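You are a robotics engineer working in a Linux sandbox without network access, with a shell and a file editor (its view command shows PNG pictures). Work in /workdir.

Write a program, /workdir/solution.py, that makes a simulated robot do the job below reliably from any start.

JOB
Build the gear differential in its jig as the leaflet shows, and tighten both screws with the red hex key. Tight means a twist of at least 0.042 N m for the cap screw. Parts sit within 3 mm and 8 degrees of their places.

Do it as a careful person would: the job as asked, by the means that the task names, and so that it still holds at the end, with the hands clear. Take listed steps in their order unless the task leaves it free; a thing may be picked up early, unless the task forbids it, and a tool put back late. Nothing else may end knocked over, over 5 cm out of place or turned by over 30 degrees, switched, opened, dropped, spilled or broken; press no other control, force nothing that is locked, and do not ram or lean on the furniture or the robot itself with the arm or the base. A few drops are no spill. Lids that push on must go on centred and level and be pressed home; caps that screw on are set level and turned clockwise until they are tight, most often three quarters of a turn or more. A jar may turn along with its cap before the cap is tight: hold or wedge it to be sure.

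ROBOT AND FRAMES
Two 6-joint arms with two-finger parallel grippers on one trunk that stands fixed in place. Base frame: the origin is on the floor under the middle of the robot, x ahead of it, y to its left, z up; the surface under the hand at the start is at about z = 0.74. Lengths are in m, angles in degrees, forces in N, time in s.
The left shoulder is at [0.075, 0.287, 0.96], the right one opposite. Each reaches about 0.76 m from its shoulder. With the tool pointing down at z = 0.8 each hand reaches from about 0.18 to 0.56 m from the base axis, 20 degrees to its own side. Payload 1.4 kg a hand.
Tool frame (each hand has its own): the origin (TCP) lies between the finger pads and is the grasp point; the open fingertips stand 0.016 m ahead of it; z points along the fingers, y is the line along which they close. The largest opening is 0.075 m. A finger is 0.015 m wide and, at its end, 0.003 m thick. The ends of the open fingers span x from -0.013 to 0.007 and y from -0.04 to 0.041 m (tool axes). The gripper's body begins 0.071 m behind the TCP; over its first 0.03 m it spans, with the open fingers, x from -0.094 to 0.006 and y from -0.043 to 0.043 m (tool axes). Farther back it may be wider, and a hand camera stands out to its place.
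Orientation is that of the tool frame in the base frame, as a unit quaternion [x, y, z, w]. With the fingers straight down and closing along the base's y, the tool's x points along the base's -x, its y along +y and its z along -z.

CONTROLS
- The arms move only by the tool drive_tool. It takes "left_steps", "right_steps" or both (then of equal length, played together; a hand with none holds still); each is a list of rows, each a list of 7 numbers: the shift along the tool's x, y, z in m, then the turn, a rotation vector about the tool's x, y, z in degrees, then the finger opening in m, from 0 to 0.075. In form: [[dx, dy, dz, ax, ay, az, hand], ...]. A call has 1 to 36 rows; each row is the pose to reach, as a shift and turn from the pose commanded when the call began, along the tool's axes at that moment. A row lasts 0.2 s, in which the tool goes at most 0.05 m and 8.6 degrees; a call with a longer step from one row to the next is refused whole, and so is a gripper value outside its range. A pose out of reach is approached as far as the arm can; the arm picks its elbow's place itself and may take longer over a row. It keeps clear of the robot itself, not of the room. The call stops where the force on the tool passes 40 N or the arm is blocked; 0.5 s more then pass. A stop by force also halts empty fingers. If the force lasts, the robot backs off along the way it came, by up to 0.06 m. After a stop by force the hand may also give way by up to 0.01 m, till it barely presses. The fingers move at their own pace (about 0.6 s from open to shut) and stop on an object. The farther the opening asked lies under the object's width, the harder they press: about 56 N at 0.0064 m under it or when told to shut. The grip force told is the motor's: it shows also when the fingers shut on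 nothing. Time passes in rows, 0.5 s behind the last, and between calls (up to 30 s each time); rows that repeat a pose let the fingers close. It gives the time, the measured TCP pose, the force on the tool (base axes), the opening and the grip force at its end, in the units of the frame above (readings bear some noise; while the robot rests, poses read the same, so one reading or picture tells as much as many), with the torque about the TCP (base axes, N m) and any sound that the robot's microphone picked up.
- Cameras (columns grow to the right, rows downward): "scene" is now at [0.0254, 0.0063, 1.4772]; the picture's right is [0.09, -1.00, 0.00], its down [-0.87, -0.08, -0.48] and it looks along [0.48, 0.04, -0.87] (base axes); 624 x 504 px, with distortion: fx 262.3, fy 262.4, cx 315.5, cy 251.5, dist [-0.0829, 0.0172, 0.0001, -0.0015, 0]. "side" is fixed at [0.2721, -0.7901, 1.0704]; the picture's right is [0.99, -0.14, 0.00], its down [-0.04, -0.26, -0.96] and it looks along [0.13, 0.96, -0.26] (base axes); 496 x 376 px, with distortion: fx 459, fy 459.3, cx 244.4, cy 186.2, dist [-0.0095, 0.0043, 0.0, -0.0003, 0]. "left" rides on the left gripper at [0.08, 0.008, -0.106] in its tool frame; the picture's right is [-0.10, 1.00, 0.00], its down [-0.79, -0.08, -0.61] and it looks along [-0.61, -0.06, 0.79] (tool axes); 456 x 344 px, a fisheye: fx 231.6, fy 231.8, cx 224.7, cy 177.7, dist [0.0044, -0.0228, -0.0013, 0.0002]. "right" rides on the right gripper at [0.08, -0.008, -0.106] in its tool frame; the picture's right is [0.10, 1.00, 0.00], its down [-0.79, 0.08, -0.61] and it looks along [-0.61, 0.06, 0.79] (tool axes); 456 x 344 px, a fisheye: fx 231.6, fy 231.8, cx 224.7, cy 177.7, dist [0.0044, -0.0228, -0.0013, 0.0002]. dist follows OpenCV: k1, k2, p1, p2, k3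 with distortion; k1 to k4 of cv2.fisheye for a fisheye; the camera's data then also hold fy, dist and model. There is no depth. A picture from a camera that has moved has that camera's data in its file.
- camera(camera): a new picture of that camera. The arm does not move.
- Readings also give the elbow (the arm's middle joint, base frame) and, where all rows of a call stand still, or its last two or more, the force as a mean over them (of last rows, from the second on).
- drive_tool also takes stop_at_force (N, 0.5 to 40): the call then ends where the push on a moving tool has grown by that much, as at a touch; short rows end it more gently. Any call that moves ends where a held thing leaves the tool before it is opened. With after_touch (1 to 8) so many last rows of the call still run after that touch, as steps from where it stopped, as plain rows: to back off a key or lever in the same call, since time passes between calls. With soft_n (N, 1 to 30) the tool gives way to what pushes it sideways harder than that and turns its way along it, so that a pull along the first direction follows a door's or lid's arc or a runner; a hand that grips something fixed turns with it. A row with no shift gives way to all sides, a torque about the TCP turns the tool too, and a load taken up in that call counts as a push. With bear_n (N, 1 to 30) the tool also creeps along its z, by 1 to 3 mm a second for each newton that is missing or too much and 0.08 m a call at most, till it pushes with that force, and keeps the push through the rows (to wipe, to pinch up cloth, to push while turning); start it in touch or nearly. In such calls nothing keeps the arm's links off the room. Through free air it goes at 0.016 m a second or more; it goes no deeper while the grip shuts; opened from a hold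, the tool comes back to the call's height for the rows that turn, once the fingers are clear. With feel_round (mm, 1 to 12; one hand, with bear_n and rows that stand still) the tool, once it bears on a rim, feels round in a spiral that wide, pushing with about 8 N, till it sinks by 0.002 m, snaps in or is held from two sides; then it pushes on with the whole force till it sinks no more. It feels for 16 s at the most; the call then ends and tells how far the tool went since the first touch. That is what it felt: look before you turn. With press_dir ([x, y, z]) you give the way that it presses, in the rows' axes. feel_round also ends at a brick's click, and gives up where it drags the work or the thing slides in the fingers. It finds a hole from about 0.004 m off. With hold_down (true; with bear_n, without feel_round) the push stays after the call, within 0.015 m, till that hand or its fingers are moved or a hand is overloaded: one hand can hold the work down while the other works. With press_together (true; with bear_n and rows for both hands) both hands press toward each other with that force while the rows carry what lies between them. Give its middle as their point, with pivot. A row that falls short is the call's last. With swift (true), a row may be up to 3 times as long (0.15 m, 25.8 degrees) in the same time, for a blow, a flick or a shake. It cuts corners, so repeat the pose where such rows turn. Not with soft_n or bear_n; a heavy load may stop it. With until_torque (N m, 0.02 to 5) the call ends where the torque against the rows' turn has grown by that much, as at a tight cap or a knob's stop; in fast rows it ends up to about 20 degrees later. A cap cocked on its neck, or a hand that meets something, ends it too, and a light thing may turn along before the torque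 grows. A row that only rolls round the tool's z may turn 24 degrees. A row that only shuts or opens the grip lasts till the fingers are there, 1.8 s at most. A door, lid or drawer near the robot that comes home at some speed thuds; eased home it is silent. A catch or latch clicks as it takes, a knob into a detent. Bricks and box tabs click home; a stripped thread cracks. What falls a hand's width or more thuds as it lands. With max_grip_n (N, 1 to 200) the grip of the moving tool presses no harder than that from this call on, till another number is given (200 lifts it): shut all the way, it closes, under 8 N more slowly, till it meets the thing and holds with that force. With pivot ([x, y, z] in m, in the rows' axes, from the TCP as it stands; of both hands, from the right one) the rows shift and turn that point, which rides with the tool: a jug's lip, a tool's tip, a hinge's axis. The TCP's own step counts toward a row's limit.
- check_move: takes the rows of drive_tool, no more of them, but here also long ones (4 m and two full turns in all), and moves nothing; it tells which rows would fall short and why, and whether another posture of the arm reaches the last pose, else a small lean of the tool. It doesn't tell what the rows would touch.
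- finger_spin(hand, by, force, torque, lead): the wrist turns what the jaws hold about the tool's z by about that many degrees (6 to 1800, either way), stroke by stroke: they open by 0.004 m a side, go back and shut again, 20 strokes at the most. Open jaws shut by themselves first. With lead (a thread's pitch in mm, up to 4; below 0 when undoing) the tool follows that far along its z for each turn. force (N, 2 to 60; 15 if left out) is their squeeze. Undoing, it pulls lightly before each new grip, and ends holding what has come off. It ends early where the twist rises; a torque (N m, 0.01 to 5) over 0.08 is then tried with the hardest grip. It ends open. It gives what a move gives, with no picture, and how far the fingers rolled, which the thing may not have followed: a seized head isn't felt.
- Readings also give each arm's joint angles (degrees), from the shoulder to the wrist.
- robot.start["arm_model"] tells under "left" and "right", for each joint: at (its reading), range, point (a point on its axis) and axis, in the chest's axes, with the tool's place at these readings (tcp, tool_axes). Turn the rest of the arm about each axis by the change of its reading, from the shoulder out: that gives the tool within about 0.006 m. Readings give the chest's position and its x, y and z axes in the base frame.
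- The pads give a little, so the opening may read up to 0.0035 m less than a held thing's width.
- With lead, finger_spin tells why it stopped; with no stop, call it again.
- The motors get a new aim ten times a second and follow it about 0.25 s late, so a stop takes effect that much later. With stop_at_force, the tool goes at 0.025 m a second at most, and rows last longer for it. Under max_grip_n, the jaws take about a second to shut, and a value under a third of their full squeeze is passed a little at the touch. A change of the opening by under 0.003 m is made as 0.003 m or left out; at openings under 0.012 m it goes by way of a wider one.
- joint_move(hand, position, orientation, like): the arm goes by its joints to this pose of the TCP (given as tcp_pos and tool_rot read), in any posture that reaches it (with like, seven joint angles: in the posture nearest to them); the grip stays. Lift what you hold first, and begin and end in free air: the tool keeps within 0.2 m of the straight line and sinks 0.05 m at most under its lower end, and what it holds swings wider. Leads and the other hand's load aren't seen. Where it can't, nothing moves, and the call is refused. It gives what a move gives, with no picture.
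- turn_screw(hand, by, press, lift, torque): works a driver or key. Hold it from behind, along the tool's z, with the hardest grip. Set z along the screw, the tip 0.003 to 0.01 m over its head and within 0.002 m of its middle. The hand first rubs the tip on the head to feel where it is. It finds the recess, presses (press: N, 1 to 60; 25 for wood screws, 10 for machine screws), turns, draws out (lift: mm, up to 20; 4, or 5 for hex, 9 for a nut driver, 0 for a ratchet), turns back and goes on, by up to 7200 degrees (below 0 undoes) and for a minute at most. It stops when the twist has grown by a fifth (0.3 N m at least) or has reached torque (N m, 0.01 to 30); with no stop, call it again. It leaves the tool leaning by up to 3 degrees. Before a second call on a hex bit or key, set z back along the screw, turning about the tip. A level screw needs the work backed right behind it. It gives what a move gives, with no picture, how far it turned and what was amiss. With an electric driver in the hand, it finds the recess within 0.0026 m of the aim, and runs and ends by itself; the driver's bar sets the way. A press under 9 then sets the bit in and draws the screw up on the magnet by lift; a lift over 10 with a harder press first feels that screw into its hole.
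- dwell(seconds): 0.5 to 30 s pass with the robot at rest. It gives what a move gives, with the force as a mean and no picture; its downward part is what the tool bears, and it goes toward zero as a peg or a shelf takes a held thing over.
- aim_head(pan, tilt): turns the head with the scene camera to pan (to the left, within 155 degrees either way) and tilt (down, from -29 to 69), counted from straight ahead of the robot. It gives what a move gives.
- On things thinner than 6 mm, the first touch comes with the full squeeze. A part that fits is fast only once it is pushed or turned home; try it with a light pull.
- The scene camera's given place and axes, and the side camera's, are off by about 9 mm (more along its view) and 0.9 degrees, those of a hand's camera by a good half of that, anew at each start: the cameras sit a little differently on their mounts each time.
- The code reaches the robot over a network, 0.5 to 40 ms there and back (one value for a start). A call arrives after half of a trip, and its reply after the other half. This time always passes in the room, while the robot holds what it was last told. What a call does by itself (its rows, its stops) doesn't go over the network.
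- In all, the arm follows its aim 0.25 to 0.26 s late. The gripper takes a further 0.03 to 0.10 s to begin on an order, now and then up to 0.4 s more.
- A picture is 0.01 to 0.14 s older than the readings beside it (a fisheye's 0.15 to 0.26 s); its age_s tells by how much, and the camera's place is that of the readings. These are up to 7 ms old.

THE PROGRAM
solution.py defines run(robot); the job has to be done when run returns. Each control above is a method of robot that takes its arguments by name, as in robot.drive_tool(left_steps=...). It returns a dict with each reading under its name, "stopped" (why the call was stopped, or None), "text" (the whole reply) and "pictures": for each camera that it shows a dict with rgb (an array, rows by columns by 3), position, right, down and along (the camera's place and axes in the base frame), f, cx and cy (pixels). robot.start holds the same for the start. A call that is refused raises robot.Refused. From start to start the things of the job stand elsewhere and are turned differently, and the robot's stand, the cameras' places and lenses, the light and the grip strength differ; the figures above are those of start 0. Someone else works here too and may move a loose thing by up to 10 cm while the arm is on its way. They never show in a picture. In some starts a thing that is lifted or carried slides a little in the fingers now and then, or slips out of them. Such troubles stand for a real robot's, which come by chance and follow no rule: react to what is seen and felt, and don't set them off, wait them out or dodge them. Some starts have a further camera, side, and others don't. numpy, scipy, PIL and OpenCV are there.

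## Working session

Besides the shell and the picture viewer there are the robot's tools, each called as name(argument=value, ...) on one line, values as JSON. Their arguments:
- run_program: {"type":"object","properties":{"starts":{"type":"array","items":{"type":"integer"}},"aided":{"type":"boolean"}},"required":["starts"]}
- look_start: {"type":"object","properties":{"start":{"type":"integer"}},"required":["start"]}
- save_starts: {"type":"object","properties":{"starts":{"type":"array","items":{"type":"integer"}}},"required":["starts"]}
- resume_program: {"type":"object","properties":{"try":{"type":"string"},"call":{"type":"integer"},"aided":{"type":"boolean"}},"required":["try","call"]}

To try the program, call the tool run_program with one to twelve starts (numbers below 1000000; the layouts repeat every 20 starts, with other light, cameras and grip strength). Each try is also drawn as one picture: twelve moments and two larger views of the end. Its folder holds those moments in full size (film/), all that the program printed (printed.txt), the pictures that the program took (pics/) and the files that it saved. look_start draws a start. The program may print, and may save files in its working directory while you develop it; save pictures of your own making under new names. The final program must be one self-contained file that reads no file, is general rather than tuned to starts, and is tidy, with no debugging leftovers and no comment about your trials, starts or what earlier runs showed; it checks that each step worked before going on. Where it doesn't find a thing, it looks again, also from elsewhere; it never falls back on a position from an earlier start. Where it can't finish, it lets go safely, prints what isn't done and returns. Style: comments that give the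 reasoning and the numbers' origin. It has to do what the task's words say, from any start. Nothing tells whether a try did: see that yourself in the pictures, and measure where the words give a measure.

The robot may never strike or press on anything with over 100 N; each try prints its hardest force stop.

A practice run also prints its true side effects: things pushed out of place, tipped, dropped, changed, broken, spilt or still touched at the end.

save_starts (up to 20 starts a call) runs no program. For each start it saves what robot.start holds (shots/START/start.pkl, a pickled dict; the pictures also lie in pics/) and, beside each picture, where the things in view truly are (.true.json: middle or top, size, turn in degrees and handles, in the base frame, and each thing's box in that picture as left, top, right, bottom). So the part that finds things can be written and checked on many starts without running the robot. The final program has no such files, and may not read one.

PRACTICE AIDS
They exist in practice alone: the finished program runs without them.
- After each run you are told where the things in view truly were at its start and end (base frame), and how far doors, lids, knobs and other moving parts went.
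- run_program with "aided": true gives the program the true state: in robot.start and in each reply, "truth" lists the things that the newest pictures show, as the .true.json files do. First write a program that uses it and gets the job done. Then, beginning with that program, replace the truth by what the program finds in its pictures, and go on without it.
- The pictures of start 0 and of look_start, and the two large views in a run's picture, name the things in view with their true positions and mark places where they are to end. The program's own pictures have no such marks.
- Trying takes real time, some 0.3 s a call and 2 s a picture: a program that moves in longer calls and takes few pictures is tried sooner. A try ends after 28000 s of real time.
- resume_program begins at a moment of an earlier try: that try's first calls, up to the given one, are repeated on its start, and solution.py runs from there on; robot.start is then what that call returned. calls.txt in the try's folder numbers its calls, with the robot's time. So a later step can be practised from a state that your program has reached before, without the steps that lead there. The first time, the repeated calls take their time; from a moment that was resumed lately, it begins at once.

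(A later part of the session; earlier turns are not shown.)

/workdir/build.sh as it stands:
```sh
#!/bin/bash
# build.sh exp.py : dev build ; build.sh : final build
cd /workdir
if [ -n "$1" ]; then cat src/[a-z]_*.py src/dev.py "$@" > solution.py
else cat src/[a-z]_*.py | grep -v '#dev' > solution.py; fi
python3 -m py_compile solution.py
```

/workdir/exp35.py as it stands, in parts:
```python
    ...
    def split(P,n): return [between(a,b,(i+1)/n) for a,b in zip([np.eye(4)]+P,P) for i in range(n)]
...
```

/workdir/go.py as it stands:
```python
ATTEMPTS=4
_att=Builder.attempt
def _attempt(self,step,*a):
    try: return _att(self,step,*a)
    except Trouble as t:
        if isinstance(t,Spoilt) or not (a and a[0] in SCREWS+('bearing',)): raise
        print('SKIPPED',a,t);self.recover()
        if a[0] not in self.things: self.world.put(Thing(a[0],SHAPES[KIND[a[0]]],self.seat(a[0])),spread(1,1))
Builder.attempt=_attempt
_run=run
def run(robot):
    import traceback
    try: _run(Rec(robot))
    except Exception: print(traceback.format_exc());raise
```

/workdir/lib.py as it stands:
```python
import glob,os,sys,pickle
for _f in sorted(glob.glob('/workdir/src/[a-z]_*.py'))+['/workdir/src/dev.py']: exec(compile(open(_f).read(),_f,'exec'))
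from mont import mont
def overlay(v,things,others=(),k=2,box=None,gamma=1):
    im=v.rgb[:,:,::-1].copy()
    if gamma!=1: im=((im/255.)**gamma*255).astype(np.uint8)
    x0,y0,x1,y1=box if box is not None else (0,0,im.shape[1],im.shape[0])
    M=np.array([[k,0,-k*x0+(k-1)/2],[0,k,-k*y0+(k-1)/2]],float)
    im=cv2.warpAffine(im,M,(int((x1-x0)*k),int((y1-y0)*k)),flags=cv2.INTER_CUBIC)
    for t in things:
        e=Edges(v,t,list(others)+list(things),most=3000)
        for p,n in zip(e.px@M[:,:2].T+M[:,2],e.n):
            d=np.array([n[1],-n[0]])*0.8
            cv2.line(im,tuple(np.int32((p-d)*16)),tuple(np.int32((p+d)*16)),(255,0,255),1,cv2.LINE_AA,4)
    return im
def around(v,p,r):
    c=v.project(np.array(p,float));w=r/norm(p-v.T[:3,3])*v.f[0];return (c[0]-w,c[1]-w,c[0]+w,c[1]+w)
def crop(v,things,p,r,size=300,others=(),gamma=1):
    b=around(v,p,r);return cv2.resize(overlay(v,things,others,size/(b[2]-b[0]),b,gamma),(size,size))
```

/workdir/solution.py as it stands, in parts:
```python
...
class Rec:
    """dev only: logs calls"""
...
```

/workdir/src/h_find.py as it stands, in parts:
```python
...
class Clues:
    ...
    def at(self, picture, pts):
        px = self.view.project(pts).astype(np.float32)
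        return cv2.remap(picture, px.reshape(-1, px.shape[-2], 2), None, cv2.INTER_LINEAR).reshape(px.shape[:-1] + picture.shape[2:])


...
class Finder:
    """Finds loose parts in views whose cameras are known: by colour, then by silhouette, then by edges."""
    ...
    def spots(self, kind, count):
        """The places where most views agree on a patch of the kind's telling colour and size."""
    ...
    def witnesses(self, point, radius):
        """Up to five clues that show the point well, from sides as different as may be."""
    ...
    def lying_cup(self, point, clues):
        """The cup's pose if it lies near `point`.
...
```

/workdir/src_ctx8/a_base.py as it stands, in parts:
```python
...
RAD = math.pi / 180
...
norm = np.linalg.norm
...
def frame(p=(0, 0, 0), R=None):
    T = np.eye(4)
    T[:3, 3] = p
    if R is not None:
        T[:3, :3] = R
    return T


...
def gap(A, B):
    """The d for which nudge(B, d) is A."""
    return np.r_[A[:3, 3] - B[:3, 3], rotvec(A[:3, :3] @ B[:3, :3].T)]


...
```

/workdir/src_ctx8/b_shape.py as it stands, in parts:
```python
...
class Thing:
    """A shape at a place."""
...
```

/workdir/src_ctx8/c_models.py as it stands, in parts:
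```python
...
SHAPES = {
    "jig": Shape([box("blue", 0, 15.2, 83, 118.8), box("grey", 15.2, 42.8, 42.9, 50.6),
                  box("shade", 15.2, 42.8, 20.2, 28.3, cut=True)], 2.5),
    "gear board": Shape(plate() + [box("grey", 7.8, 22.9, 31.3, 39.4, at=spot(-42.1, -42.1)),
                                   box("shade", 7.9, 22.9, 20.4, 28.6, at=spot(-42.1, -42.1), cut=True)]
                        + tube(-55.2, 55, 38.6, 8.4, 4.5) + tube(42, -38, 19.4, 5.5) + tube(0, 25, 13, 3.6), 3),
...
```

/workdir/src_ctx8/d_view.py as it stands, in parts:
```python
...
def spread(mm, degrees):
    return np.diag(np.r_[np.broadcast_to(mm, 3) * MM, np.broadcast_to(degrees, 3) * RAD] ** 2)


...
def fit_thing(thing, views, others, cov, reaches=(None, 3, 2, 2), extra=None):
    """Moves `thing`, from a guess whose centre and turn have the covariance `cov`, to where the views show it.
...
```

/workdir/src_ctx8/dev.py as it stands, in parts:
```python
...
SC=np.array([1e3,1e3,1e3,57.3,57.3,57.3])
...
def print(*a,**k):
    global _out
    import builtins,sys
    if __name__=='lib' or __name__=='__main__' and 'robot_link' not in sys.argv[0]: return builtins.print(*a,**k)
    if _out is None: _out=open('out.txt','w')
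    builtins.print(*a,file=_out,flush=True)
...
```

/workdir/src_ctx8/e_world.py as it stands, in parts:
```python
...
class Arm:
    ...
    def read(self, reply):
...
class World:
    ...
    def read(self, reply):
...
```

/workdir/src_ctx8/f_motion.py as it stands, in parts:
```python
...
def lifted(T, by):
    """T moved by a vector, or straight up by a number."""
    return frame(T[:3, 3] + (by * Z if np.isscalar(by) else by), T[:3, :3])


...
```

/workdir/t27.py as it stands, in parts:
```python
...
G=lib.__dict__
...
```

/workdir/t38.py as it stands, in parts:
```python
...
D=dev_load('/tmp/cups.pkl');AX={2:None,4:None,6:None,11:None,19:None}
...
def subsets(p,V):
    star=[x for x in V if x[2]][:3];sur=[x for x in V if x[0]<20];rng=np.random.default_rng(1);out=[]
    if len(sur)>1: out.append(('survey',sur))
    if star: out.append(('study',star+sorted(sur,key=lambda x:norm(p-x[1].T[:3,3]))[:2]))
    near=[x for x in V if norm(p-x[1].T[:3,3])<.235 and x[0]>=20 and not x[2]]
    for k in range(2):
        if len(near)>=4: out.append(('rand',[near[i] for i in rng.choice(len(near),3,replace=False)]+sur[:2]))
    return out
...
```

```bash
cd /workdir && cat t26.py t27.py mk.sh ks.py; cat src/e_world.py
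```

```text
# kinematic mock of the whole job, vision stubbed
import lib
from t23 import *
import types,builtins,traceback,time as _tm
G=lib.__dict__
class Mock:
    class Refused(Exception): pass
    def __init__(s,c):
        s.c=c;s.q={h.name:h.q.copy() for h in c.hands};s.cmd={h.name:h.chain.fk(h.q) for h in c.hands};s.op={h.name:.075 for h in c.hands};s.n=0;s.t=0;s.pics=0;s.truth={}
    def reply(s):
        r={'stopped':None,'text':''};s.n+=1
        for h in s.c.hands:
            T=h.chain.fk(s.q[h.name]);n=h.name
            r.update({n+'_tcp_pos':T[:3,3],n+'_tool_rot':Rotation.from_matrix(T[:3,:3]).as_quat(),n+'_joint angles':h.chain.reading(s.q[n]),n+'_ft_force':[0,0,0],n+'_wrist_torque':[0,0,0],n+'_opening':s.op[n]})
        return r
    def go(s,h,T):
        q=h.chain.ik(T)
        if q is None: return False
        ok=(q>=h.chain.lo-1e-3).all() and (q<=h.chain.hi+1e-3).all()
        b=h.BAND*.85;s.q[h.name]=np.clip(s.q[h.name],q-b,q+b);return ok
    def joint_move(s,hand,position,like,orientation):
        s.cmd[hand]=frame(position,Rotation.from_quat(orientation).as_matrix());s.t+=1;return s.reply()
    def drive_tool(s,**k):
        ok=True
        for h in s.c.hands:
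            rows=k.get(h.name+'_steps')
            if rows:
                assert len(rows)<=36
                for r in rows:
                    T=s.cmd[h.name]@frame(r[:3],rot(np.array(r[3:6])*RAD));ok&=s.go(h,T)
                s.cmd[h.name]=T;s.op[h.name]=rows[-1][6] or h.hold.width-.001;s.t+=.2*len(rows)+.5
        r=s.reply()
        if not ok: r['text']='out of reach'
        return r
class V:
    steady=True;cache={}
    def __init__(s,c): s.scores={n:.6 for n in c.things}
def run1(s,verbose):
    c=cell(s)
    if len(c.things)<14: return builtins.print('incomplete',len(c.things))
    m=c.robot=c.left.robot=c.right.robot=Mock(c);c.table=np.array([[.1,-.6],[.8,-.6],[.8,.6],[.1,.6]])
    G['Hand'].STIFFNESS=1e9
    if G['SOCKET']: G['SOCKET']=G['YIELD']=G['SCREW_RUN']=0.;_pr=G['Hand'].press_round;G['Hand'].press_round=lambda h,T,p,a,b,f:_pr(h,lifted(T,-f*.0003),p,a,b,f)
    def look(hand,*w): m.pics+=1;return V(c)
    c.look=look;c.seek=lambda names,*a:{n:1 for n in names}
    c.world.measure=lambda *a:.6;G['slid']=lambda *a:None;G['fit_thing']=lambda t,v,sc,cov,*a:(.6,cov)
    V.usable=lambda *a:False;V.project=lambda *a:0
    def pr(*a,**k):
        t=' '.join(map(str,a))
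        if verbose or t.startswith(('plan','   rest','sweep','route','glide')) or 'trying' in t or 'hover 1' in t: builtins.print(t[:200],flush=True)
        if t.startswith('sweep') and verbose: builtins.print((c.right.band/RAD).round(2),(c.right.q/RAD).round())
        if t.startswith('     ') and verbose: builtins.print((c.right.q/RAD).round(2))
        if t.startswith(' stroke'): G['TIGHT']=.8*RAD if int(t.split()[1])<4 else -9
    G['print']=pr;G['dev_thing']=G['dev_screw']=lambda *a:None
    G['dev_mark']=lambda c,n:builtins.print('== %s calls %d pics %d t %.0f cpu %.0f'%(n,m.n,m.pics,m.t,_tm.process_time()),flush=True)
    _b=c.behold
    def behold(hand,point,course,slope,d,*w,**k):
        try: return _b(hand,point,course,slope,d,*w,**k)
        finally:
            if k: builtins.print('behold',hand.name,round(course),(hand.q/RAD).round(),(c.other(hand).q/RAD).round(),getattr(c,'dbg',0))
    c.behold=behold
    try: c.build();c.tidy()
    except Exception: traceback.print_exc()
for s in sys.argv[1:]:
    builtins.print('#### layout',s);run1(int(s.rstrip('v')),s.endswith('v'))
# kinematic mock with rendered hand pictures: python3 t27.py LAYOUT [event:name ...]  events: slide drop move
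import lib
from t23 import *
import builtins,traceback,time as _tm
G=lib.__dict__
class Mock:
    class Refused(Exception): pass
    def __init__(s,n,events):
        s.w=w=cell(n);s.start=w.robot.start;s.ev=events;s.rng=np.random.default_rng(n);s.H={h.name:h for h in w.hands}
        for h in w.hands: h.fix[:6]=s.rng.normal(0,.02,6);h.read(s.start)
        s.cmd={h.name:h.chain.fk(h.q) for h in w.hands};s.n=s.t=s.pics=0;s.truth={};s.held={};s.rays={};s.turn=0
    def reply(s):
        r={'stopped':None,'text':''};s.n+=1
        for n,h in s.H.items():
            T=h.chain.fk(h.q)
            r.update({n+'_tcp_pos':T[:3,3],n+'_tool_rot':Rotation.from_matrix(T[:3,:3]).as_quat(),n+'_joint angles':h.chain.reading(h.q),n+'_ft_force':[0,0,0],n+'_wrist_torque':[0,0,0],n+'_opening':h.opening})
        return r
    def aim_head(s,**k): return s.reply()
    dwell=aim_head
    def camera(s,camera):
        p=dict(s.start['pictures'][camera]);s.pics+=1
        if camera!='scene':
            h=s.H[camera];v=View(p);v.T=np.eye(4)
            if camera not in s.rays: s.rays[camera]=v.rays(np.stack(np.meshgrid(np.arange(456),np.arange(260)),-1).reshape(-1,2))
            T=h.tool()@h.eye();im=np.zeros((344,456,3),np.float32)
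            im[:260]=trace(s.w.world.scene(h)+s.w.walls,T[:3,3],s.rays[camera]@T[:3,:3].T)[1].reshape(260,456,3)
            p['rgb']=(cv2.GaussianBlur(im,(0,0),.9)+s.rng.normal(0,1.5,im.shape)).clip(0,255).astype(np.uint8)
        return {'pictures':{camera:p}}
    def joint_move(s,hand,position,like,orientation):
        s.cmd[hand]=frame(position,Rotation.from_quat(orientation).as_matrix());s.t+=1;return s.reply()
    def land(s,t,xy=None):
        if xy is not None: t.T=lifted(t.T,np.r_[xy-t.centre()[:2],0])
        z=TABLE+.0078*any(s.w.things[m].distance(np.r_[t.centre()[:2],TABLE+.004])<0 for m in MARKS[1:]);t.T=lifted(t.T,z-lowest(t))
    def jaws(s,h,o):
        n=h.name;W=s.w
        if o==0 and n not in s.held:
            p=apply(h.tool(),[0,0,.008]);t=min((t for t in W.things.values() if t.name in HOLDS),key=lambda t:norm(apply(t.T,HOLDS[t.name].point)-p))
            if norm(apply(t.T,HOLDS[t.name].point)-p)<.016: s.held[n]=[t,inv(h.tool())@t.T,0];o=HOLDS[t.name].width-.001
        elif o==0: return
        elif n in s.held:
            t=s.held.pop(n)[0];hold=HOLDS[t.name]
            for nm in FITS:
                S=W.seat(nm)
                if KIND[nm]==KIND[t.name] and norm(S[:2,3]-t.T[:2,3])<.003 and S[2,2]*t.T[2,2]>.9:
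                    builtins.print('MOCK seated',t.name,'as',nm,(gap(t.T,S)*SC).round(1));t.T=turned(S,S[:3,3],heading(t.T)-heading(S));break
            else:
                if t.name=='key': t.T=lifted(t.T,-.01)
                else:
                    if hold.tilt(t.T)<hold.sway+4: t.T=frame(t.T[:3,3],rz(heading(t.T))@hold.upright)
                    s.land(t)
        if abs(o-h.opening)>1e-5: h.opening,h.fingers=o,finger_shape(o)
    def drive_tool(s,**k):
        ok=True
        for n,h in s.H.items():
            rows=k.get(n+'_steps')
            if not rows: continue
            assert len(rows)<=36
            for r in rows:
                T=s.cmd[n]@frame(r[:3],rot(np.array(r[3:6])*RAD));q=h.chain.ik(T)
                if q is None or (q<h.chain.lo-1e-3).any() or (q>h.chain.hi+1e-3).any(): ok=False;continue
                h.q=np.clip(h.q,q-h.BAND*.85,q+h.BAND*.85)
            s.cmd[n]=T;s.t+=.2*len(rows)+.5
            if n in s.held:
                e=s.held[n];t=e[0];e[2]+=1
                if e[2]==2 and 'slide:'+t.name in s.ev:
                    s.ev.remove('slide:'+t.name);e[1]=frame([.0015,0,.002],ry(6*RAD))@e[1];builtins.print('MOCK slide',t.name)
                t.T=h.tool()@e[1]
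                if e[2]==2 and 'drop:'+t.name in s.ev:
                    s.ev.remove('drop:'+t.name);del s.held[n];h.opening=0.;h.fingers=finger_shape(0);builtins.print('MOCK drop',t.name)
                    t.T=frame(t.T[:3,3],rz(s.rng.uniform(0,6))@rx({'sun':72,'screw':84,'cup':90,'case':88,'key':90}.get(KIND[t.name],0)*RAD)@rz(0 if t.name!='key' else 0));s.land(t,s.w.free_spots(t.name)[0][:2])
            elif rows[-1][6]<.075:
                for e in [e for e in s.ev if e.startswith('move:')]:
                    t=s.w.things[e[5:]]
                    if norm(t.centre()-h.tool()[:3,3])<.07 and s.w.done_==e[5:]:
                        s.ev.remove(e);s.land(t,s.w.free_spots(t.name)[0][:2]);builtins.print('MOCK move',t.name,t.centre())
            if 'max_grip_n' in k or rows[-1][6]>0: s.jaws(h,rows[-1][6])
        r=s.reply()
        if not ok: r['text']='out of reach'
        return r
m=Mock(int(sys.argv[1]),[e.replace('_',' ') for e in sys.argv[2:]]);W=m.w;W.table=np.array([[.12,-.65],[.85,-.65],[.85,.65],[.12,.65]])
G['level']=lambda *a:None;G['furniture']=lambda v:(W.table,[W.things[n].at(W.things[n].T.copy()) for n in MARKS],W.walls)
G['Hand'].STIFFNESS=1e9;G['SOCKET']=G['YIELD']=G['SCREW_RUN']=0.;_pr=G['Hand'].press_round;G['Hand'].press_round=lambda h,T,p,a,b,f:_pr(h,lifted(T,-f*.0004),p,a,b,f)
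def pr(*a,**k):
    t=' '.join(map(str,a));builtins.print(t[:200],flush=True)
    if t.startswith(' stroke'): G['TIGHT']=.8*RAD if int(t.split()[1])<2 else -9
G['print']=pr;G['dev_look']=G['dev_screw']=lambda *a:None
def thing(c,n,tag): builtins.print('THING',n,tag,min(((gap(c.things[n].T@frame(t.shape.mid),t.T@frame(t.shape.mid))*SC).round(1) for t in W.things.values() if KIND[t.name]==KIND[n]),key=lambda g:norm(g[:3])))
G['dev_thing']=thing
def mark(c,n):
    L=['stock']+list(FITS)+[0];W.done_=L[L.index(n)+1] if n in L else 'bearing' if n=='key back' else 0
    builtins.print('== %s calls %d pics %d t %.0f cpu %.0f'%(n,m.n,m.pics,m.t,_tm.process_time()),flush=True)
G['dev_mark']=mark;W.done_=0
G['run'](m)
export OMP_NUM_THREADS=1 OPENBLAS_NUM_THREADS=1
(python3 t26.py $1 > /tmp/m1.txt 2>&1 & python3 t26.py $2 > /tmp/m2.txt 2>&1; wait); cat /tmp/m1.txt /tmp/m2.txt | grep -E "####|sweep|trying|Error|Trouble:|== cup|incomplete|route.* -[0-9][0-9]\." | sed 's/ screw//; s/; trying again//' | cut -c1-150 | tr '\n' ' ' | sed 's/####/\n/g' | cut -c1-330
import sys,re
f=sys.argv[1];lo=int(sys.argv[2]) if len(sys.argv)>2 else 0;hi=int(sys.argv[3]) if len(sys.argv)>3 else 999
cur=None;n=0
def num(s): return [float(x) for x in s.split()]
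def out():
    global cur,n
    if cur:
        n+=1
        if lo<=n<hi:
            r=cur['rows']
            print(n,cur['h'],'|',' '.join('%.1f,%.1f,%.1f%s'%(*a[0],'*'*a[2]) for a in r[:1]+r[1:][::2]),cur.get('b',''),'lag',max([a[1] for a in r] or [0]),cur.get('t',''))
    cur=None
for l in open(f):
    if l.startswith(('sweep','SKIP','Stopped')) or 'trying again' in l or 'observed' in l or 'SLIP' in l or l.startswith('plan key') or 'REFUSED' in l or 'glide off' in l:
        out()
        if lo<=n<hi and (n or l.startswith(('sweep','plan key'))): print(l.strip()[:150])
    m=re.match(r' stroke (\d+) miss (\d+) head \[(.*?)\] hover \[(.*?)\]',l)
    if m: out();cur={'h':'m%s h%s'%(m[2],','.join('%.1f'%x for x in num(m[3]))),'rows':[]};continue
    if cur:
        m=re.match(r'\s+(-?\d+) \[(.*?)\] (lag (\S+) ex (\S+)|top \S+) (in)?',l)
        if m: cur['rows'].append((num(m[2]),float(m[4] or 0),bool(m[6])))
        m=re.match(r'\s+beside \[(.*?)\]',l)
        if m: cur['b']='B'+','.join('%.1f'%x for x in num(m[1]))
        if l.startswith('    truth'): cur['t']=' '.join('%s %d/%d/%d'%(a[0][0],round(a[1]*1000)-800,a[2],a[3]) for a in eval(l[10:]))
out()


# ---------------------------------------------------------------------------- where things truly are

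class Arm:
    """One arm's readings, and the corrections that turn them into true places.

    The corrections are joint offsets (0-5), the shoulder's place (6-11), the camera's seat (12-17), sag under
    the arm's weight (18-21) and a slack (22-27) for the rest, which holds near the present pose only.
    """

    SLACK = np.r_[[0.8 * MM] * 3, [0.15 * RAD] * 3]
    DOUBT = np.r_[[2.5 * RAD] * 6, [10 * MM] * 3, [0.3 * RAD] * 3, 4 * MM, 3 * MM, 6 * MM, [0.35 * RAD] * 3,
                  [0.8 * RAD] * 4, SLACK]

    def __init__(self, start, name):
        self.name, self.chain, self.fix = name, Chain(start, name), np.zeros(len(self.DOUBT))
        self.fix[18:22] = np.array([0.4, 0, 0.4, 1.0]) * RAD  # the usual sag of a level link
        self.opening = self.fingers = None
        self.read(start)
        self.seat = inv(self.chain.fk(self.q)) @ View(start["pictures"][name]).told

    def read(self, reply):
        told = frame(reply[self.name + "_tcp_pos"], Rotation.from_quat(reply[self.name + "_tool_rot"]).as_matrix())
        joints = self.chain.joints(reply[self.name + "_joint angles"])
        # The joint readings are rounded to 0.1 degree, 0.7 mm at the tool; the tool's place is read more finely.
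        J, weight = self.chain.jacobian(joints), np.diag([1e4] * 3 + [5e2] * 3)
        self.q = joints + np.linalg.lstsq(np.r_[weight @ J, 2e3 * np.eye(6)],
                                          np.r_[weight @ gap(told, self.chain.fk(joints)), np.zeros(6)], rcond=None)[0]
        self.force = np.array(reply[self.name + "_ft_force"])
        self.torque = np.array(reply[self.name + "_wrist_torque"])  #dev
        opening = reply[self.name + "_opening"]
        if self.opening is None or abs(opening - self.opening) > 0.15 * MM:
            self.opening, self.fingers = opening, finger_shape(opening)

    def bend(self, q, fix):
        fore, pitch = math.sin(q[1] + q[2] - self.chain.crank), q[1] + q[2] + q[3]
        return fix[:6] + [0, fix[18] * math.sin(q[1]) + fix[19] * fore, fix[20] * fore,
                          fix[21] * math.sin(pitch), 0.7 * fix[21] * math.sin(q[4]) * math.cos(pitch), 0]

    def stand(self, fix):
        return nudge(frame(self.chain.base), fix[6:12]) @ frame(-self.chain.base)

    def tool(self, q=None, fix=None):
        q, fix = self.q if q is None else q, self.fix if fix is None else fix
        return nudge(self.stand(fix) @ self.chain.fk(q + self.bend(q, fix)), fix[22:])

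    def eye(self, fix=None):
        """The camera in the tool's frame."""
        return self.seat @ nudge(np.eye(4), (self.fix if fix is None else fix)[12:18])

    def joints_for(self, T, margin=3 * RAD):
        """The readings at which the tool is truly at T; None if they are not well within the arm's range."""
        q = self.chain.ik(inv(self.stand(self.fix)) @ nudge(T, -self.fix[22:]))
        if q is None:
            return None
        q = q - self.bend(q - self.bend(q, self.fix), self.fix)
        # Near the stretched elbow small steps of the tool need large ones of the joints.
        fine = (q > self.chain.lo + margin).all() and (q < self.chain.hi - margin).all() and q[2] > self.chain.crank + 4 * margin
        return q if fine else None

    def leverage(self, about, camera=False):
        """How each correction shifts (at the point `about`) and turns what rides on the tool or on the camera."""
        def pose(fix):
            return self.tool(fix=fix) @ self.eye(fix) if camera else self.tool(fix=fix)
        T = pose(self.fix)
        steps = np.array([pose(self.fix + 1e-6 * e) for e in np.eye(len(self.fix))]) @ inv(T) - np.eye(4)
        return np.r_[(steps[:, :3] @ np.r_[about, 1]).T, steps[:, (2, 0, 1), (1, 2, 0)].T] / 1e-6

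    def body(self, T=None, fingers=None):
        T = self.tool() if T is None else T
        return [Thing(self.name + " fingers", fingers or self.fingers, T), Thing(self.name + " palm", PALM, T),
                Thing(self.name + " lens", LENS, T @ self.seat)]


class World:
    """The arms' corrections and the things' places, estimated together by a Kalman filter.

    The jig defines the frame. Every picture measures things against its camera, so what counts for a fit, the
    place of one thing against another, is known far better than the readings alone would tell.
    """

    def __init__(self, arms, names):
        self.arms, self.things, self.grips, self.slot = arms, {}, {}, {}
        n = 0
        for name, size in [(a.name, len(a.fix)) for a in arms] + [(name, 6) for name in names]:
            self.slot[name], n = slice(n, n + size), n + size
        self.P = np.zeros((n, n))
        for arm in arms:
            self.P[self.slot[arm.name], self.slot[arm.name]] = np.diag(arm.DOUBT ** 2)

    def put(self, thing, cov, arm=None):
        """Starts a thing afresh at its present place, in `arm`'s fingers if given; `cov` is in the base's axes."""
        s, turn = self.slot[thing.name], np.kron(np.eye(2), thing.T[:3, :3])
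        self.P[s], self.P[:, s] = 0, 0
        self.P[s, s] = turn.T @ cov @ turn
        self.things[thing.name] = thing
        self.grips.pop(thing.name, None)
        if arm:
            self.grips[thing.name] = arm, inv(arm.tool()) @ thing.T

    def loosen(self, thing, cov):
        s, turn = self.slot[thing.name], np.kron(np.eye(2), thing.T[:3, :3])
        self.P[s, s] += turn.T @ cov @ turn

    def forget(self, name):
        self.things.pop(name, None)
        self.grips.pop(name, None)

    def held(self, arm):
        return next((self.things[name] for name, (a, _) in self.grips.items() if a is arm), None)

    def shake(self, arm):
        """Widens the doubt about an arm's joint offsets and slack, so that a picture can set them right again."""
        s = self.slot[arm.name]
        self.P[s, s] += np.diag(np.r_[[0.8 * RAD] * 6, np.zeros(16), [4 * MM] * 3, [RAD] * 3] ** 2)

    def state(self):
        return self.P.copy(), [arm.fix.copy() for arm in self.arms], [t.T for t in self.things.values()], dict(self.grips)

    def restore(self, state):
        self.P, fixes, places, self.grips = state
        for arm, fix in zip(self.arms, fixes):
            arm.fix = fix
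        for thing, T in zip(self.things.values(), places):
            thing.T = T

    def read(self, reply):
        for arm in self.arms:
            before = arm.q
            arm.read(reply)
            way = np.abs(arm.q - before) @ [1, 1, 1, 0.6, 0.6, 0.3]
            # The slack is forgotten over some 25 degrees of joint travel, and play shows at the least movement.
            keep = math.exp(-way / (25 * RAD) - 0.02 * min(1, way / (0.7 * RAD)))
            s = slice(self.slot[arm.name].stop - 6, self.slot[arm.name].stop)
            arm.fix[22:] *= keep
            self.P[s] *= keep
            self.P[:, s] *= keep
            self.P[s, s] += np.diag(arm.SLACK ** 2) * (1 - keep ** 2)
        self.carry()

    def carry(self):
        for name, (arm, grip) in self.grips.items():
            self.things[name].T = arm.tool() @ grip

    def correct(self, A, S, found, left):
        """Takes in that the quantity A x, of covariance S, was `found`, with the covariance `left`."""
        K = self.P @ A.T @ np.linalg.inv(S)
        self.P -= K @ (S - left) @ K.T
        x = K @ found
        for arm in self.arms:
            arm.fix += x[self.slot[arm.name]]
        for name, thing in self.things.items():
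            mid = frame(thing.shape.mid)
            step = mid @ nudge(np.eye(4), x[self.slot[name]]) @ inv(mid)
            thing.T = thing.T @ step
            if name in self.grips:
                self.grips[name] = self.grips[name][0], self.grips[name][1] @ step
        self.carry()

    def leverage(self, thing, about):
        """How the state shifts (at the point `about`) and turns a thing."""
        A = np.zeros((6, len(self.P)))
        if thing.name in self.slot:
            R = thing.T[:3, :3]
            A[:, self.slot[thing.name]] = np.block([[R, np.cross(R.T, about - thing.centre()).T], [0 * R, R]])
        arm = self.grips[thing.name][0] if thing.name in self.grips else next(
            (a for a in self.arms if thing.name == a.name + " fingers"), None)
        if arm:
            A[:, self.slot[arm.name]] = arm.leverage(about)
        return A

    def scene(self, arm):
        """Everything that `arm`'s camera can see or that can hide something from it."""
        return list(self.things.values()) + [t for a in self.arms for t in a.body()[:1 if a is arm else 3]]

    def orient(self, arm, view, marks):
        """Finds the camera roughly from all marks at once, while its place is too vague for any single one."""
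        A = np.zeros((6, len(self.P)))
        A[:, self.slot[arm.name]] = arm.leverage(view.T[:3, 3], True)
        S = A @ self.P @ A.T
        if S[3:, 3:].trace() < (0.8 * RAD) ** 2:
            return True
        if locate_camera(view, marks, self.scene(arm), S)[0] < 0.4:
            return False
        noise = spread(3, 0.6)
        self.correct(A, S + noise, gap(view.T, arm.tool() @ arm.eye()), 0 * S)
        return True

    def measure(self, arm, view, thing, need):
        """Fits one thing in a picture and takes that in if at least the share `need` of its edges shows.

        Returns that share, or None if too little of the thing can be seen from there to tell.
        """
        view.T, scene, centre = arm.tool() @ arm.eye(), self.scene(arm), thing.centre()
        ray = centre - view.T[:3, 3]
        if unit(ray) @ view.T[:3, 2] < 0.25:
            return None
        edges = Edges(view, thing, scene)
        if edges.clean.sum() < 10:
            return None
        A = self.leverage(thing, centre)
        A[:, self.slot[arm.name]] -= arm.leverage(centre, True)
        # Blur and glare move outlines by some tenths of a pixel: that mostly looks like another distance.
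        pixel, size = norm(ray) / view.f[0], 2 * edges.px.std(0).max() + 3
        S = A @ self.P @ A.T + spread(0.12 * pixel / MM, 0.25 / size / RAD)
        S[:3, :3] += np.outer(ray, ray) * (0.3 / size) ** 2
        flow = edges.motion(centre)
        vague = math.sqrt(np.einsum("nij,jk,nik->", flow, S, flow) / len(flow))
        trial = thing.at(thing.T)
        score, left = fit_thing(trial, [view], scene, S, (None, 3, 2, 2) if vague > 2 else (3, 2))
        mid = frame(thing.shape.mid)
        found = gap(trial.T @ mid, thing.T @ mid)
        self.last = found, vague, found @ np.linalg.solve(S, found)  #dev
        if score >= need:
            self.correct(A, S, found, left)
            view.T = arm.tool() @ arm.eye()
        return score
```

```bash
cd /workdir && python3 - <<'E'
hook='''G['SOCKET']=1e-5;G['YIELD']=0.;G['SCREW_RUN']=.0008;_pr=G['Hand'].press_round;G['Hand'].press_round=lambda h,T,p,a,b,f:_pr(h,lifted(T,-f*.0002),p,a,b,f);_fe=G['Tightener'].feel;G['Tightener'].feel=lambda *a:(_fe(*a),-1e-5*Z)[1]'''
s=open('t26.py').read()
import re
a=s.index("    if G['SOCKET']:");b=s.index('\n',a)
s=s[:a]+"    if G['YIELD']: "+hook+s[b:]
s=s.replace("""if t.startswith(' stroke'): G['TIGHT']=.8*RAD if int(t.split()[1])<4 else -9""","""if t.startswith('   misses'): G['TIGHT']=-9 if float(t.split()[-1])>.7 and G['TIGHT']>0 else 1.1*RAD""")
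open('t26.py','w').write(s)
s=open('t27.py').read()
a=s.index("G['SOCKET']=G['YIELD']");b=s.index('\n',a)
s=s[:a]+hook+s[b:]
s=s.replace("""if t.startswith(' stroke'): G['TIGHT']=.8*RAD if int(t.split()[1])<2 else -9""","""if t.startswith('   misses'): G['TIGHT']=-9 if float(t.split()[-1])>.7 and G['TIGHT']>0 else 1.1*RAD""")
open('t27.py','w').write(s)
E
cat t23.py | head -30; time bash mk.sh "0 1 2 3 4 5 6 7 8 9" "10 11 12 13 14 15 16 17 18 19"
```

```text
from ds import *
from lib import _tm
from tr import truth
class R:
    pass
def cell(s):
    r=R();r.start=pickle.load(open('shots/%d/start.pkl'%s,'rb'));c=Builder(r)
    for h in c.hands: h.q=h.joints_for(pointing([.25,math.copysign(.42,h.chain.base[1]),.98]))
    k=[i for i,x in enumerate(RUNS) if int(x[-2:])%20==s];T=truth(s)
    if k: T=dataset(RUNS[k[0]])[0]
    ns={v:k for k,v in TRUE_NAME.items()}
    for t in T:
        if 'leaflet' in t['name']: c.walls=[Thing('leaflet',Shape([Block("white", [(x, y, z) for z, front in ((0, -5), (280, 110)) for x, y in ((front, -220), (220, -220), (220, 220), (front, 220))])],20),frame([t['centre'][0]-.096,t['centre'][1],TABLE],rz((t['yaw']+90)*RAD)))]
        for m in MARKS:
            if m in t['name']: c.world.put(Thing(m,SHAPES[m],frame([*t['centre'][:2],TABLE],rz((t['yaw']+90)*RAD))),spread(1,1))
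    if k: al=dev_load('/tmp/found%d.pkl'%k[0])
    else: al=[Thing(ns[t['name']],SHAPES[ns[t['name']]],frame(t['centre'],rz(t['yaw']*RAD)@rx(t['tilt']*RAD))@frame(-SHAPES[ns[t['name']]].mid)) for t in T if t['name'] in ns]
    for th in sorted(al,key=lambda t:-t.T[2,2]):
        n=[n for n in KIND if KIND[n]==th.name and n not in c.things]
        if th.name=='sun' and th.T[2,2]<-.5: n=n[-1:]
        c.world.put(Thing(n[0],th.shape,th.T),spread(1,1))
    c.table=np.array([[.1,-.6],[.8,-.6],[.8,.6],[.1,.6]])
    for n in KIND:
        if n not in c.things and n in HOLDS and all(m in c.things for m in MARKS):
            t=Thing(n,SHAPES[KIND[n]],frame([.3,0,.8],HOLDS[n].upright));t.T=lifted(t.T,np.r_[c.free_spots(n)[0][:2]-t.centre()[:2],TABLE-lowest(t)]);c.world.put(t,spread(1,1))
    return c
if __name__=='__main__':
  for s in map(int,sys.argv[1:]):
    c=cell(s)
    if 'jig' not in c.things: continue
Still running in the background as job /tmp/bash_jobs.1000/3484b04b443f (pid 10808).
```

```bash
cd /workdir && cat /tmp/m1.txt /tmp/m2.txt | grep -E "####|sweep|trying|Error|Trouble:|== cup|incomplete|route.* -[0-9][0-9]\." | sed 's/ screw//; s/; trying again//' | cut -c1-150 | tr '\n' ' ' | sed 's/####/\n/g' | cut -c1-430; echo; tail -5 /tmp/m1.txt
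```

```text
 layout 0 sweep first right [318. 138.] sweep first right [318. 138.] sweep first right [318. 138.] sweep first right [318. 138.] sweep first right [318. 138.] sweep second right [314. 134.] sweep second right [314. 134.] sweep second right [314. 134.] sweep second right [314. 134.] sweep second right [314. 134.] == cup calls 491 pics 241 t 1039 cpu 50 
 layout 1 sweep first right [318. 138.] sweep first right [318. 138.] sweep first right [318. 138.] sweep first right [318. 138.] sweep second right [314. 134.] sweep second right [314. 134.] sweep second right [314. 134.] sweep second right [314. 134.] == cup calls 448 pics 225 t 963 cpu 94 
 layout 2 sweep first right [311. 131.] sweep first right [311. 131.] sweep first right [311. 131.] sweep first right [311. 131.] sweep first right [311. 131.] sweep second right [308. 128.] sweep second right [308. 128.] sweep second right [308. 128.] sweep second right [308. 128.] sweep second right [308. 128.] == cup calls 490 pics 243 t 1071 cpu 151 
 layout 3 sweep first right [491. 311.] sweep first right [491. 311.] sweep first right [491. 311.] sweep first right [491. 311.] sweep first right [491. 311.] sweep second right [489. 308.] sweep second right [489. 308.] sweep second right [489. 308.] sweep second right [489. 308.] sweep second right [489. 308.] == cup calls 492 pics 241 t 1068 cpu 199 
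 layout 4 sweep first right [424. 364.] sweep second right [446. 326.] sweep second right [446. 326.] sweep second right [446. 326.] sweep second right [446. 326.] sweep second right [446. 326.] == cup calls 467 pics 227 t 1013 cpu 257 
 layout 5 sweep first right [448. 328.] sweep first right [448. 328.] sweep first right [448. 328.] sweep first right [448. 328.] sweep first right [448. 328.] sweep second right [473. 294.] sweep second right [473. 294.] sweep second right [473. 294.] sweep second right [473. 294.] sweep second right [473. 294.] == cup calls 485 pics 241 t 1063 cpu 323 
 layout 6 sweep first left [216.  96.] sweep first left [216.  96.] sweep first left [216.  96.] sweep first left [216.  96.] sweep first left [216.  96.] sweep second left [214.  94.] sweep second left [214.  94.] sweep second left [214.  94.] sweep second left [214.  94.] sweep second left [214.  94.] == cup calls 528 pics 276 t 1203 cpu 401 
 layout 7 sweep first right [498. 318.] sweep first right [498. 318.] sweep first right [498. 318.] sweep first right [498. 318.] sweep second right [493. 314.] sweep second right [493. 314.] sweep second right [493. 314.] sweep second right [493. 314.] == cup calls 448 pics 225 t 981 cpu 456 
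 layout 8 incomplete 12 
 layout 9 sweep first left [216.  96.] sweep first left [216.  96.] sweep first left [216.  96.] sweep first left [216.  96.] sweep first left [216.  96.] sweep second left [214.  94.] sweep second left [214.  94.] sweep second left [214.  94.] sweep second left [214.  94.] sweep second left [214.  94.] == cup calls 492 pics 252 t 1106 cpu 503 
 layout 10 sweep first right [283. 164.] sweep first right [283. 164.] sweep first right [283. 164.] sweep first right [283. 164.] sweep first right [283. 164.] sweep second right [278. 158.] sweep second right [278. 158.] sweep second right [278. 158.] sweep second right [278. 158.] sweep second right [278. 158.] == cup calls 486 pics 241 t 1028 cpu 44 
 layout 11 sweep first right [491. 311.] sweep first right [491. 311.] sweep first right [491. 311.] sweep first right [491. 311.] sweep first right [491. 311.] sweep second right [489. 308.] sweep second right [489. 308.] sweep second right [489. 308.] sweep second right [489. 308.] sweep second right [489. 308.] == cup calls 486 pics 243 t 1060 cpu 122 
 layout 12 sweep first right [304. 124.] sweep first right [304. 124.] sweep first right [304. 124.] sweep first right [304. 124.] sweep first right [304. 124.] sweep second right [298. 118.] sweep second right [298. 118.] sweep second right [298. 118.] sweep second right [298. 118.] sweep second right [298. 118.] == cup calls 473 pics 241 t 1049 cpu 186 
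 layout 13 sweep first right [314. 134.] sweep first right [314. 134.] sweep first right [314. 134.] sweep first right [314. 134.] sweep first right [314. 134.] sweep second right [308. 128.] sweep second right [308. 128.] sweep second right [308. 128.] sweep second right [308. 128.] sweep second right [308. 128.] == cup calls 477 pics 241 t 1053 cpu 251 
 layout 14 sweep first right [286. 166.] sweep first right [286. 166.] sweep first right [286. 166.] sweep first right [286. 166.] sweep first right [286. 166.] sweep second right [283. 164.] sweep second right [283. 164.] sweep second right [283. 164.] sweep second right [283. 164.] sweep second right [283. 164.] == cup calls 477 pics 241 t 1028 cpu 290 
 layout 15 sweep first right [491. 311.] sweep first right [491. 311.] sweep first right [491. 311.] sweep first right [491. 311.] sweep first right [491. 311.] sweep second right [489. 308.] sweep second right [489. 308.] sweep second right [489. 308.] sweep second right [489. 308.] sweep second right [489. 308.] == cup calls 502 pics 252 t 1111 cpu 402 
 layout 16 sweep first right [291. 171.] sweep first right [291. 171.] sweep first right [291. 171.] sweep first right [291. 171.] sweep first right [291. 171.] sweep second right [288. 168.] sweep second right [288. 168.] sweep second right [288. 168.] sweep second right [288. 168.] sweep second right [288. 168.] == cup calls 493 pics 241 t 1022 cpu 453 
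 layout 17 sweep first right [498. 318.] sweep first right [498. 318.] sweep first right [498. 318.] sweep first right [498. 318.] sweep second right [493. 314.] sweep second right [493. 314.] sweep second right [493. 314.] sweep second right [493. 314.] == cup calls 459 pics 225 t 997 cpu 522 
 layout 18 sweep first right [271. 151.] sweep first right [271. 151.] sweep first right [271. 151.] sweep first right [271. 151.] sweep first right [271. 151.] sweep second right [266. 146.] sweep second right [266. 146.] sweep second right [266. 146.] sweep second right [266. 146.] sweep second right [266. 146.] == cup calls 483 pics 252 t 1069 cpu 553 
 layout 19 sweep first left [413. 233.] sweep first left [413. 233.] sweep first left [413. 233.] sweep first left [413. 233.] sweep first left [413. 233.] sweep second left [406. 226.] sweep second left [406. 226.] sweep second left [406. 226.] sweep second left [406. 226.] sweep second left [406. 226.] 

== key back calls 443 pics 224 t 995 cpu 500
plan bearing left 2.98 [-52.  66.  48.  44.  -2.  -7.] [-24.  33.  95.  32.   7.  20.] 0.048 lean 20 [ 0.   0.  12.5] to [455. 120. 818.] tilt 0
== bearing calls 470 pics 238 t 1057 cpu 502
plan cup left 0.85 [14. 63. 58. 58.  0. 36.] [-28.  49.  63.  67.   0.  32.] 0.032 lean 0 [-0. -0. 10.] to [455. 120. 829.] tilt 0
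== cup calls 492 pics 252 t 1106 cpu 503
```

```bash
cd /workdir && export OMP_NUM_THREADS=1 OPENBLAS_NUM_THREADS=1; sed -i 's/lifted(T,-f\*.0002)/lifted(T,-f*.00005)/' t26.py t27.py; (timeout 400 python3 t27.py 2 > /tmp/r1.txt 2>&1 & timeout 400 python3 t27.py 11 slide:key slide:ring > /tmp/r2.txt 2>&1; wait); for f in /tmp/r1.txt /tmp/r2.txt; do grep -E "==|trying|Error|Trace|Stopped|MOCK|sweep|observed|lying|line [0-9]" $f | cut -c1-140; echo; done
```

```text
     lying cup [0.008 0.54 ] -9 1
== stock calls 18 pics 11 t 46 cpu 37
MOCK seated case as case [-0.2 -0.2 -0.9  0.1  0.1 -0. ]
== case calls 49 pics 25 t 111 cpu 53
MOCK seated lower sun as lower sun [ -0.7  -0.2  24.   -0.1   0.2 -74.8]
== lower sun calls 68 pics 39 t 157 cpu 59
MOCK seated cross as cross [  0.   -0.    4.9   0.3  -0.3 179.9]
== cross calls 88 pics 53 t 205 cpu 65
MOCK seated upper sun as upper sun [ -0.2   0.3   0.3  -0.4  -0.4 -11.7]
== upper sun calls 111 pics 67 t 256 cpu 71
MOCK seated gasket as gasket [ -0.    0.1   1.8  -0.2  -0.1 -89.8]
== gasket calls 137 pics 81 t 311 cpu 79
MOCK seated ring as ring [-0.1 -0.1 -0.8 -0.2 -0.1 -0.2]
== ring calls 166 pics 97 t 372 cpu 88
MOCK seated second screw as first screw [-0.4 -0.2 -0.7 -0.1  0.4 74.8]
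== first screw calls 195 pics 111 t 438 cpu 101
MOCK seated first screw as second screw [-0.3  0.4 -0.5  0.5  1.  90.2]
== second screw calls 224 pics 125 t 507 cpu 114
   observed [-0.1  0.1  0.3  0.1  0.2  0.6] at point [-0.   0.   0.3]
   observed [-0.1  0.  -0.3 -0.1  0.2  0.1] at point [-0.   0.1 -0.3]
sweep first screw right [316. 136.]
== first screw tight calls 282 pics 145 t 633 cpu 128
   observed [-0.2 -0.3  0.3 -0.1  0.  -0. ] at point [-0.2 -0.3  0.3]
   observed [-0.1  0.1 -0.1 -0.  -0.  -0.1] at point [-0.1  0.1 -0.1]
sweep second screw right [311. 131.]
== second screw tight calls 325 pics 156 t 722 cpu 132
   observed [ 0.5 -0.1  0.1 -0.5 -0.2  0.1] at point [ 0.5 -0.1  0.1]
== key back calls 339 pics 164 t 760 cpu 134
MOCK seated bearing as bearing [ -0.2   0.3  -1.   -0.1   0.  -31. ]
== bearing calls 361 pics 178 t 809 cpu 147
     lying cup [1.301 0.005] 170 0
MOCK seated cup as cup [ 0.9 -0.8 -0.3  0.9  0.2 23.1]
== cup calls 385 pics 194 t 872 cpu 166

     lying cup [0.251 0.074] 89 0
== stock calls 18 pics 11 t 46 cpu 46
MOCK seated case as case [ 0.1  0.1 -1.   0.  -0.1  0. ]
== case calls 44 pics 25 t 101 cpu 57
MOCK seated lower sun as lower sun [ -0.2   0.3  24.3   0.2   0.1 -75. ]
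== lower sun calls 73 pics 39 t 161 cpu 67
MOCK seated cross as cross [ -0.3  -0.1   5.   -0.4  -0.  -90.2]
== cross calls 95 pics 53 t 210 cpu 79
   observed [ 0.4 -0.1 -0.4  0.2  0.1  0. ] at point [ 0.4 -0.  -0.4]
MOCK seated upper sun as upper sun [  0.6   0.3   0.4   0.3  -0.1 106.2]
== upper sun calls 116 pics 70 t 261 cpu 92
MOCK seated gasket as gasket [ -0.1   0.2   2.   -0.   -0.  -90. ]
== gasket calls 145 pics 84 t 320 cpu 107
MOCK slide ring
   observed [-0.1 -0.   0.1 -0.   0.1 -0. ] at point [-0.1 -0.   0.1]
MOCK seated ring as ring [-0.1 -0.1 -1.2 -0.  -0.   0.1]
== ring calls 180 pics 103 t 397 cpu 124
MOCK seated second screw as first screw [ 0.1 -0.5 -0.4 -0.4 -0.3 30. ]
== first screw calls 203 pics 117 t 459 cpu 136
MOCK seated first screw as second screw [-0.2  0.1 -0.8  0.   0.6 30.7]
== second screw calls 227 pics 131 t 518 cpu 147
MOCK slide key
   observed [-7.3 -6.6 -1.3 -4.1  4.4  0.5] at point [-5.  -4.5 -1.5]
   observed [-0.2 -0.1 -0.2 -0.2  0.1  0. ] at point [-0.1 -0.  -0.2]
sweep first screw right [314. 134.]
== first screw tight calls 281 pics 151 t 638 cpu 158
   observed [-0.3 -0.2  0.3 -0.   0.1 -0.1] at point [-0.2 -0.2  0.3]
   observed [-0.1  0.  -0.2 -0.1  0.1  0. ] at point [-0.1  0.1 -0.2]
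sweep second screw right [308. 128.]
== second screw tight calls 326 pics 162 t 728 cpu 164
   observed [ 0.3 -1.   0.1 -0.8 -0.1  0.2] at point [ 0.3 -1.   0.1]
== key back calls 342 pics 170 t 769 cpu 167
MOCK seated bearing as bearing [-0.2  0.3 -0.9  0.   0.2 44.1]
== bearing calls 364 pics 184 t 822 cpu 180
     lying cup [0.451 0.008] 93 0
MOCK seated cup as cup [  0.1  -0.1  -0.5   0.5  -0.8 132.1]
== cup calls 393 pics 200 t 899 cpu 208
```

```bash
cd /workdir && cat > t41.py <<'E'
from t38 import *
for i in map(int,sys.argv[1:]):
    run,c,p,V,M,walls,table,known=D[i]
    tag,S=subsets(p,V)[-1]
    F=Finder([x[1] for x in S],M,walls+known,table,p,.018);pt=F.spots('cup',1)[0];cl=F.witnesses(pt,.008)
    th=Thing('cup',SHAPES['cup'],F.lying_cup(pt,cl));o=[]
    for n,v,w in V:
        if norm(p-v.T[:3,3])<.23:
            t=th.at(th.T);sc,cov=fit_thing(t,[v],M+known,spread(1,1.5),(3,2));g=gap(t.T@frame(t.shape.mid),th.T@frame(t.shape.mid))*SC
            o.append('%d%s:%.2f/%.1f'%(n,'*'*w,sc,norm(g[:3])))
    builtins.print(run,' '.join(o[:22]))
E
python3 t41.py 0 1 3 6 7 8
```

```text
036_start82 13:0.37/0.3 81:0.52/0.5 83:0.50/0.4 85:0.55/0.6 92:0.51/0.5 95:0.53/0.7 97:0.50/0.6 185:0.44/1.0 1067*:0.37/1.7 1069*:0.40/0.8 1071*:0.35/0.5 1074*:0.37/1.7 1076*:0.46/0.9 1078*:0.41/0.2 1081*:0.35/1.9 1083*:0.50/0.8 1085*:0.49/0.8 1087*:0.39/0.7
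033_start62 13:0.37/0.3 35:0.55/0.7 87:0.53/0.7 89:0.57/0.6 94:0.63/0.7 97:0.63/0.6 99:0.53/0.7
036_start84 115:0.46/0.5 201:0.63/0.8 203:0.59/0.6 262:0.57/0.8 264:0.58/0.6 323:0.65/0.9 325:0.59/0.6
036_start86 119:0.68/1.6 125:0.41/1.2 127:0.35/0.8 130:0.41/1.9 133:0.35/1.9 163:0.51/1.5 169:0.48/1.7 171:0.42/0.8 173:0.39/1.0 182:0.46/1.4 192:0.48/1.4 194:0.54/1.5 212:0.18/1.3 214:0.29/0.4 216:0.51/1.9 218:0.43/1.6 220:0.37/0.9 222:0.47/1.0 231:0.30/1.0 240:0.33/1.0 242:0.41/1.6
033_start66 98:0.69/1.7 137:0.52/1.4 139:0.54/1.2 141:0.56/1.4 150:0.45/1.4 160:0.54/1.0 162:0.56/1.3 180:0.64/1.2 192:0.30/2.3 194:0.32/0.6 196:0.46/1.4 198:0.51/1.3 200:0.43/0.9 202:0.37/0.6 205:0.39/0.9 208:0.43/0.6 210:0.31/0.5
036_start99 33:0.33/2.3 35:0.49/1.3 123:0.64/1.3 127:0.45/1.4 366:0.52/0.8 626:0.49/1.7 843:0.54/1.4 916:0.53/0.7 1009:0.50/1.8 1122:0.61/1.2 1545*:0.26/0.5 1547*:0.42/2.3 1549*:0.49/2.5 1552*:0.68/1.4 1554*:0.49/1.1
```

```bash
cd /workdir && cat >> go.py <<'E'
_put=Rec.put
def _put2(s,name,k,r):
    _put(s,name,k,r)
    if s.t>2600: print('DEV ABORT');raise SystemError('too long')
Rec.put=_put2
E
./build.sh go.py && wc solution.py && cp -r src src_ctx9 && df -h /workdir | tail -1; du -sh runs
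```

```text
  2844  19616 151025 solution.py
/dev/vda        252G   10G   72G  13% /
8.1G	runs
```

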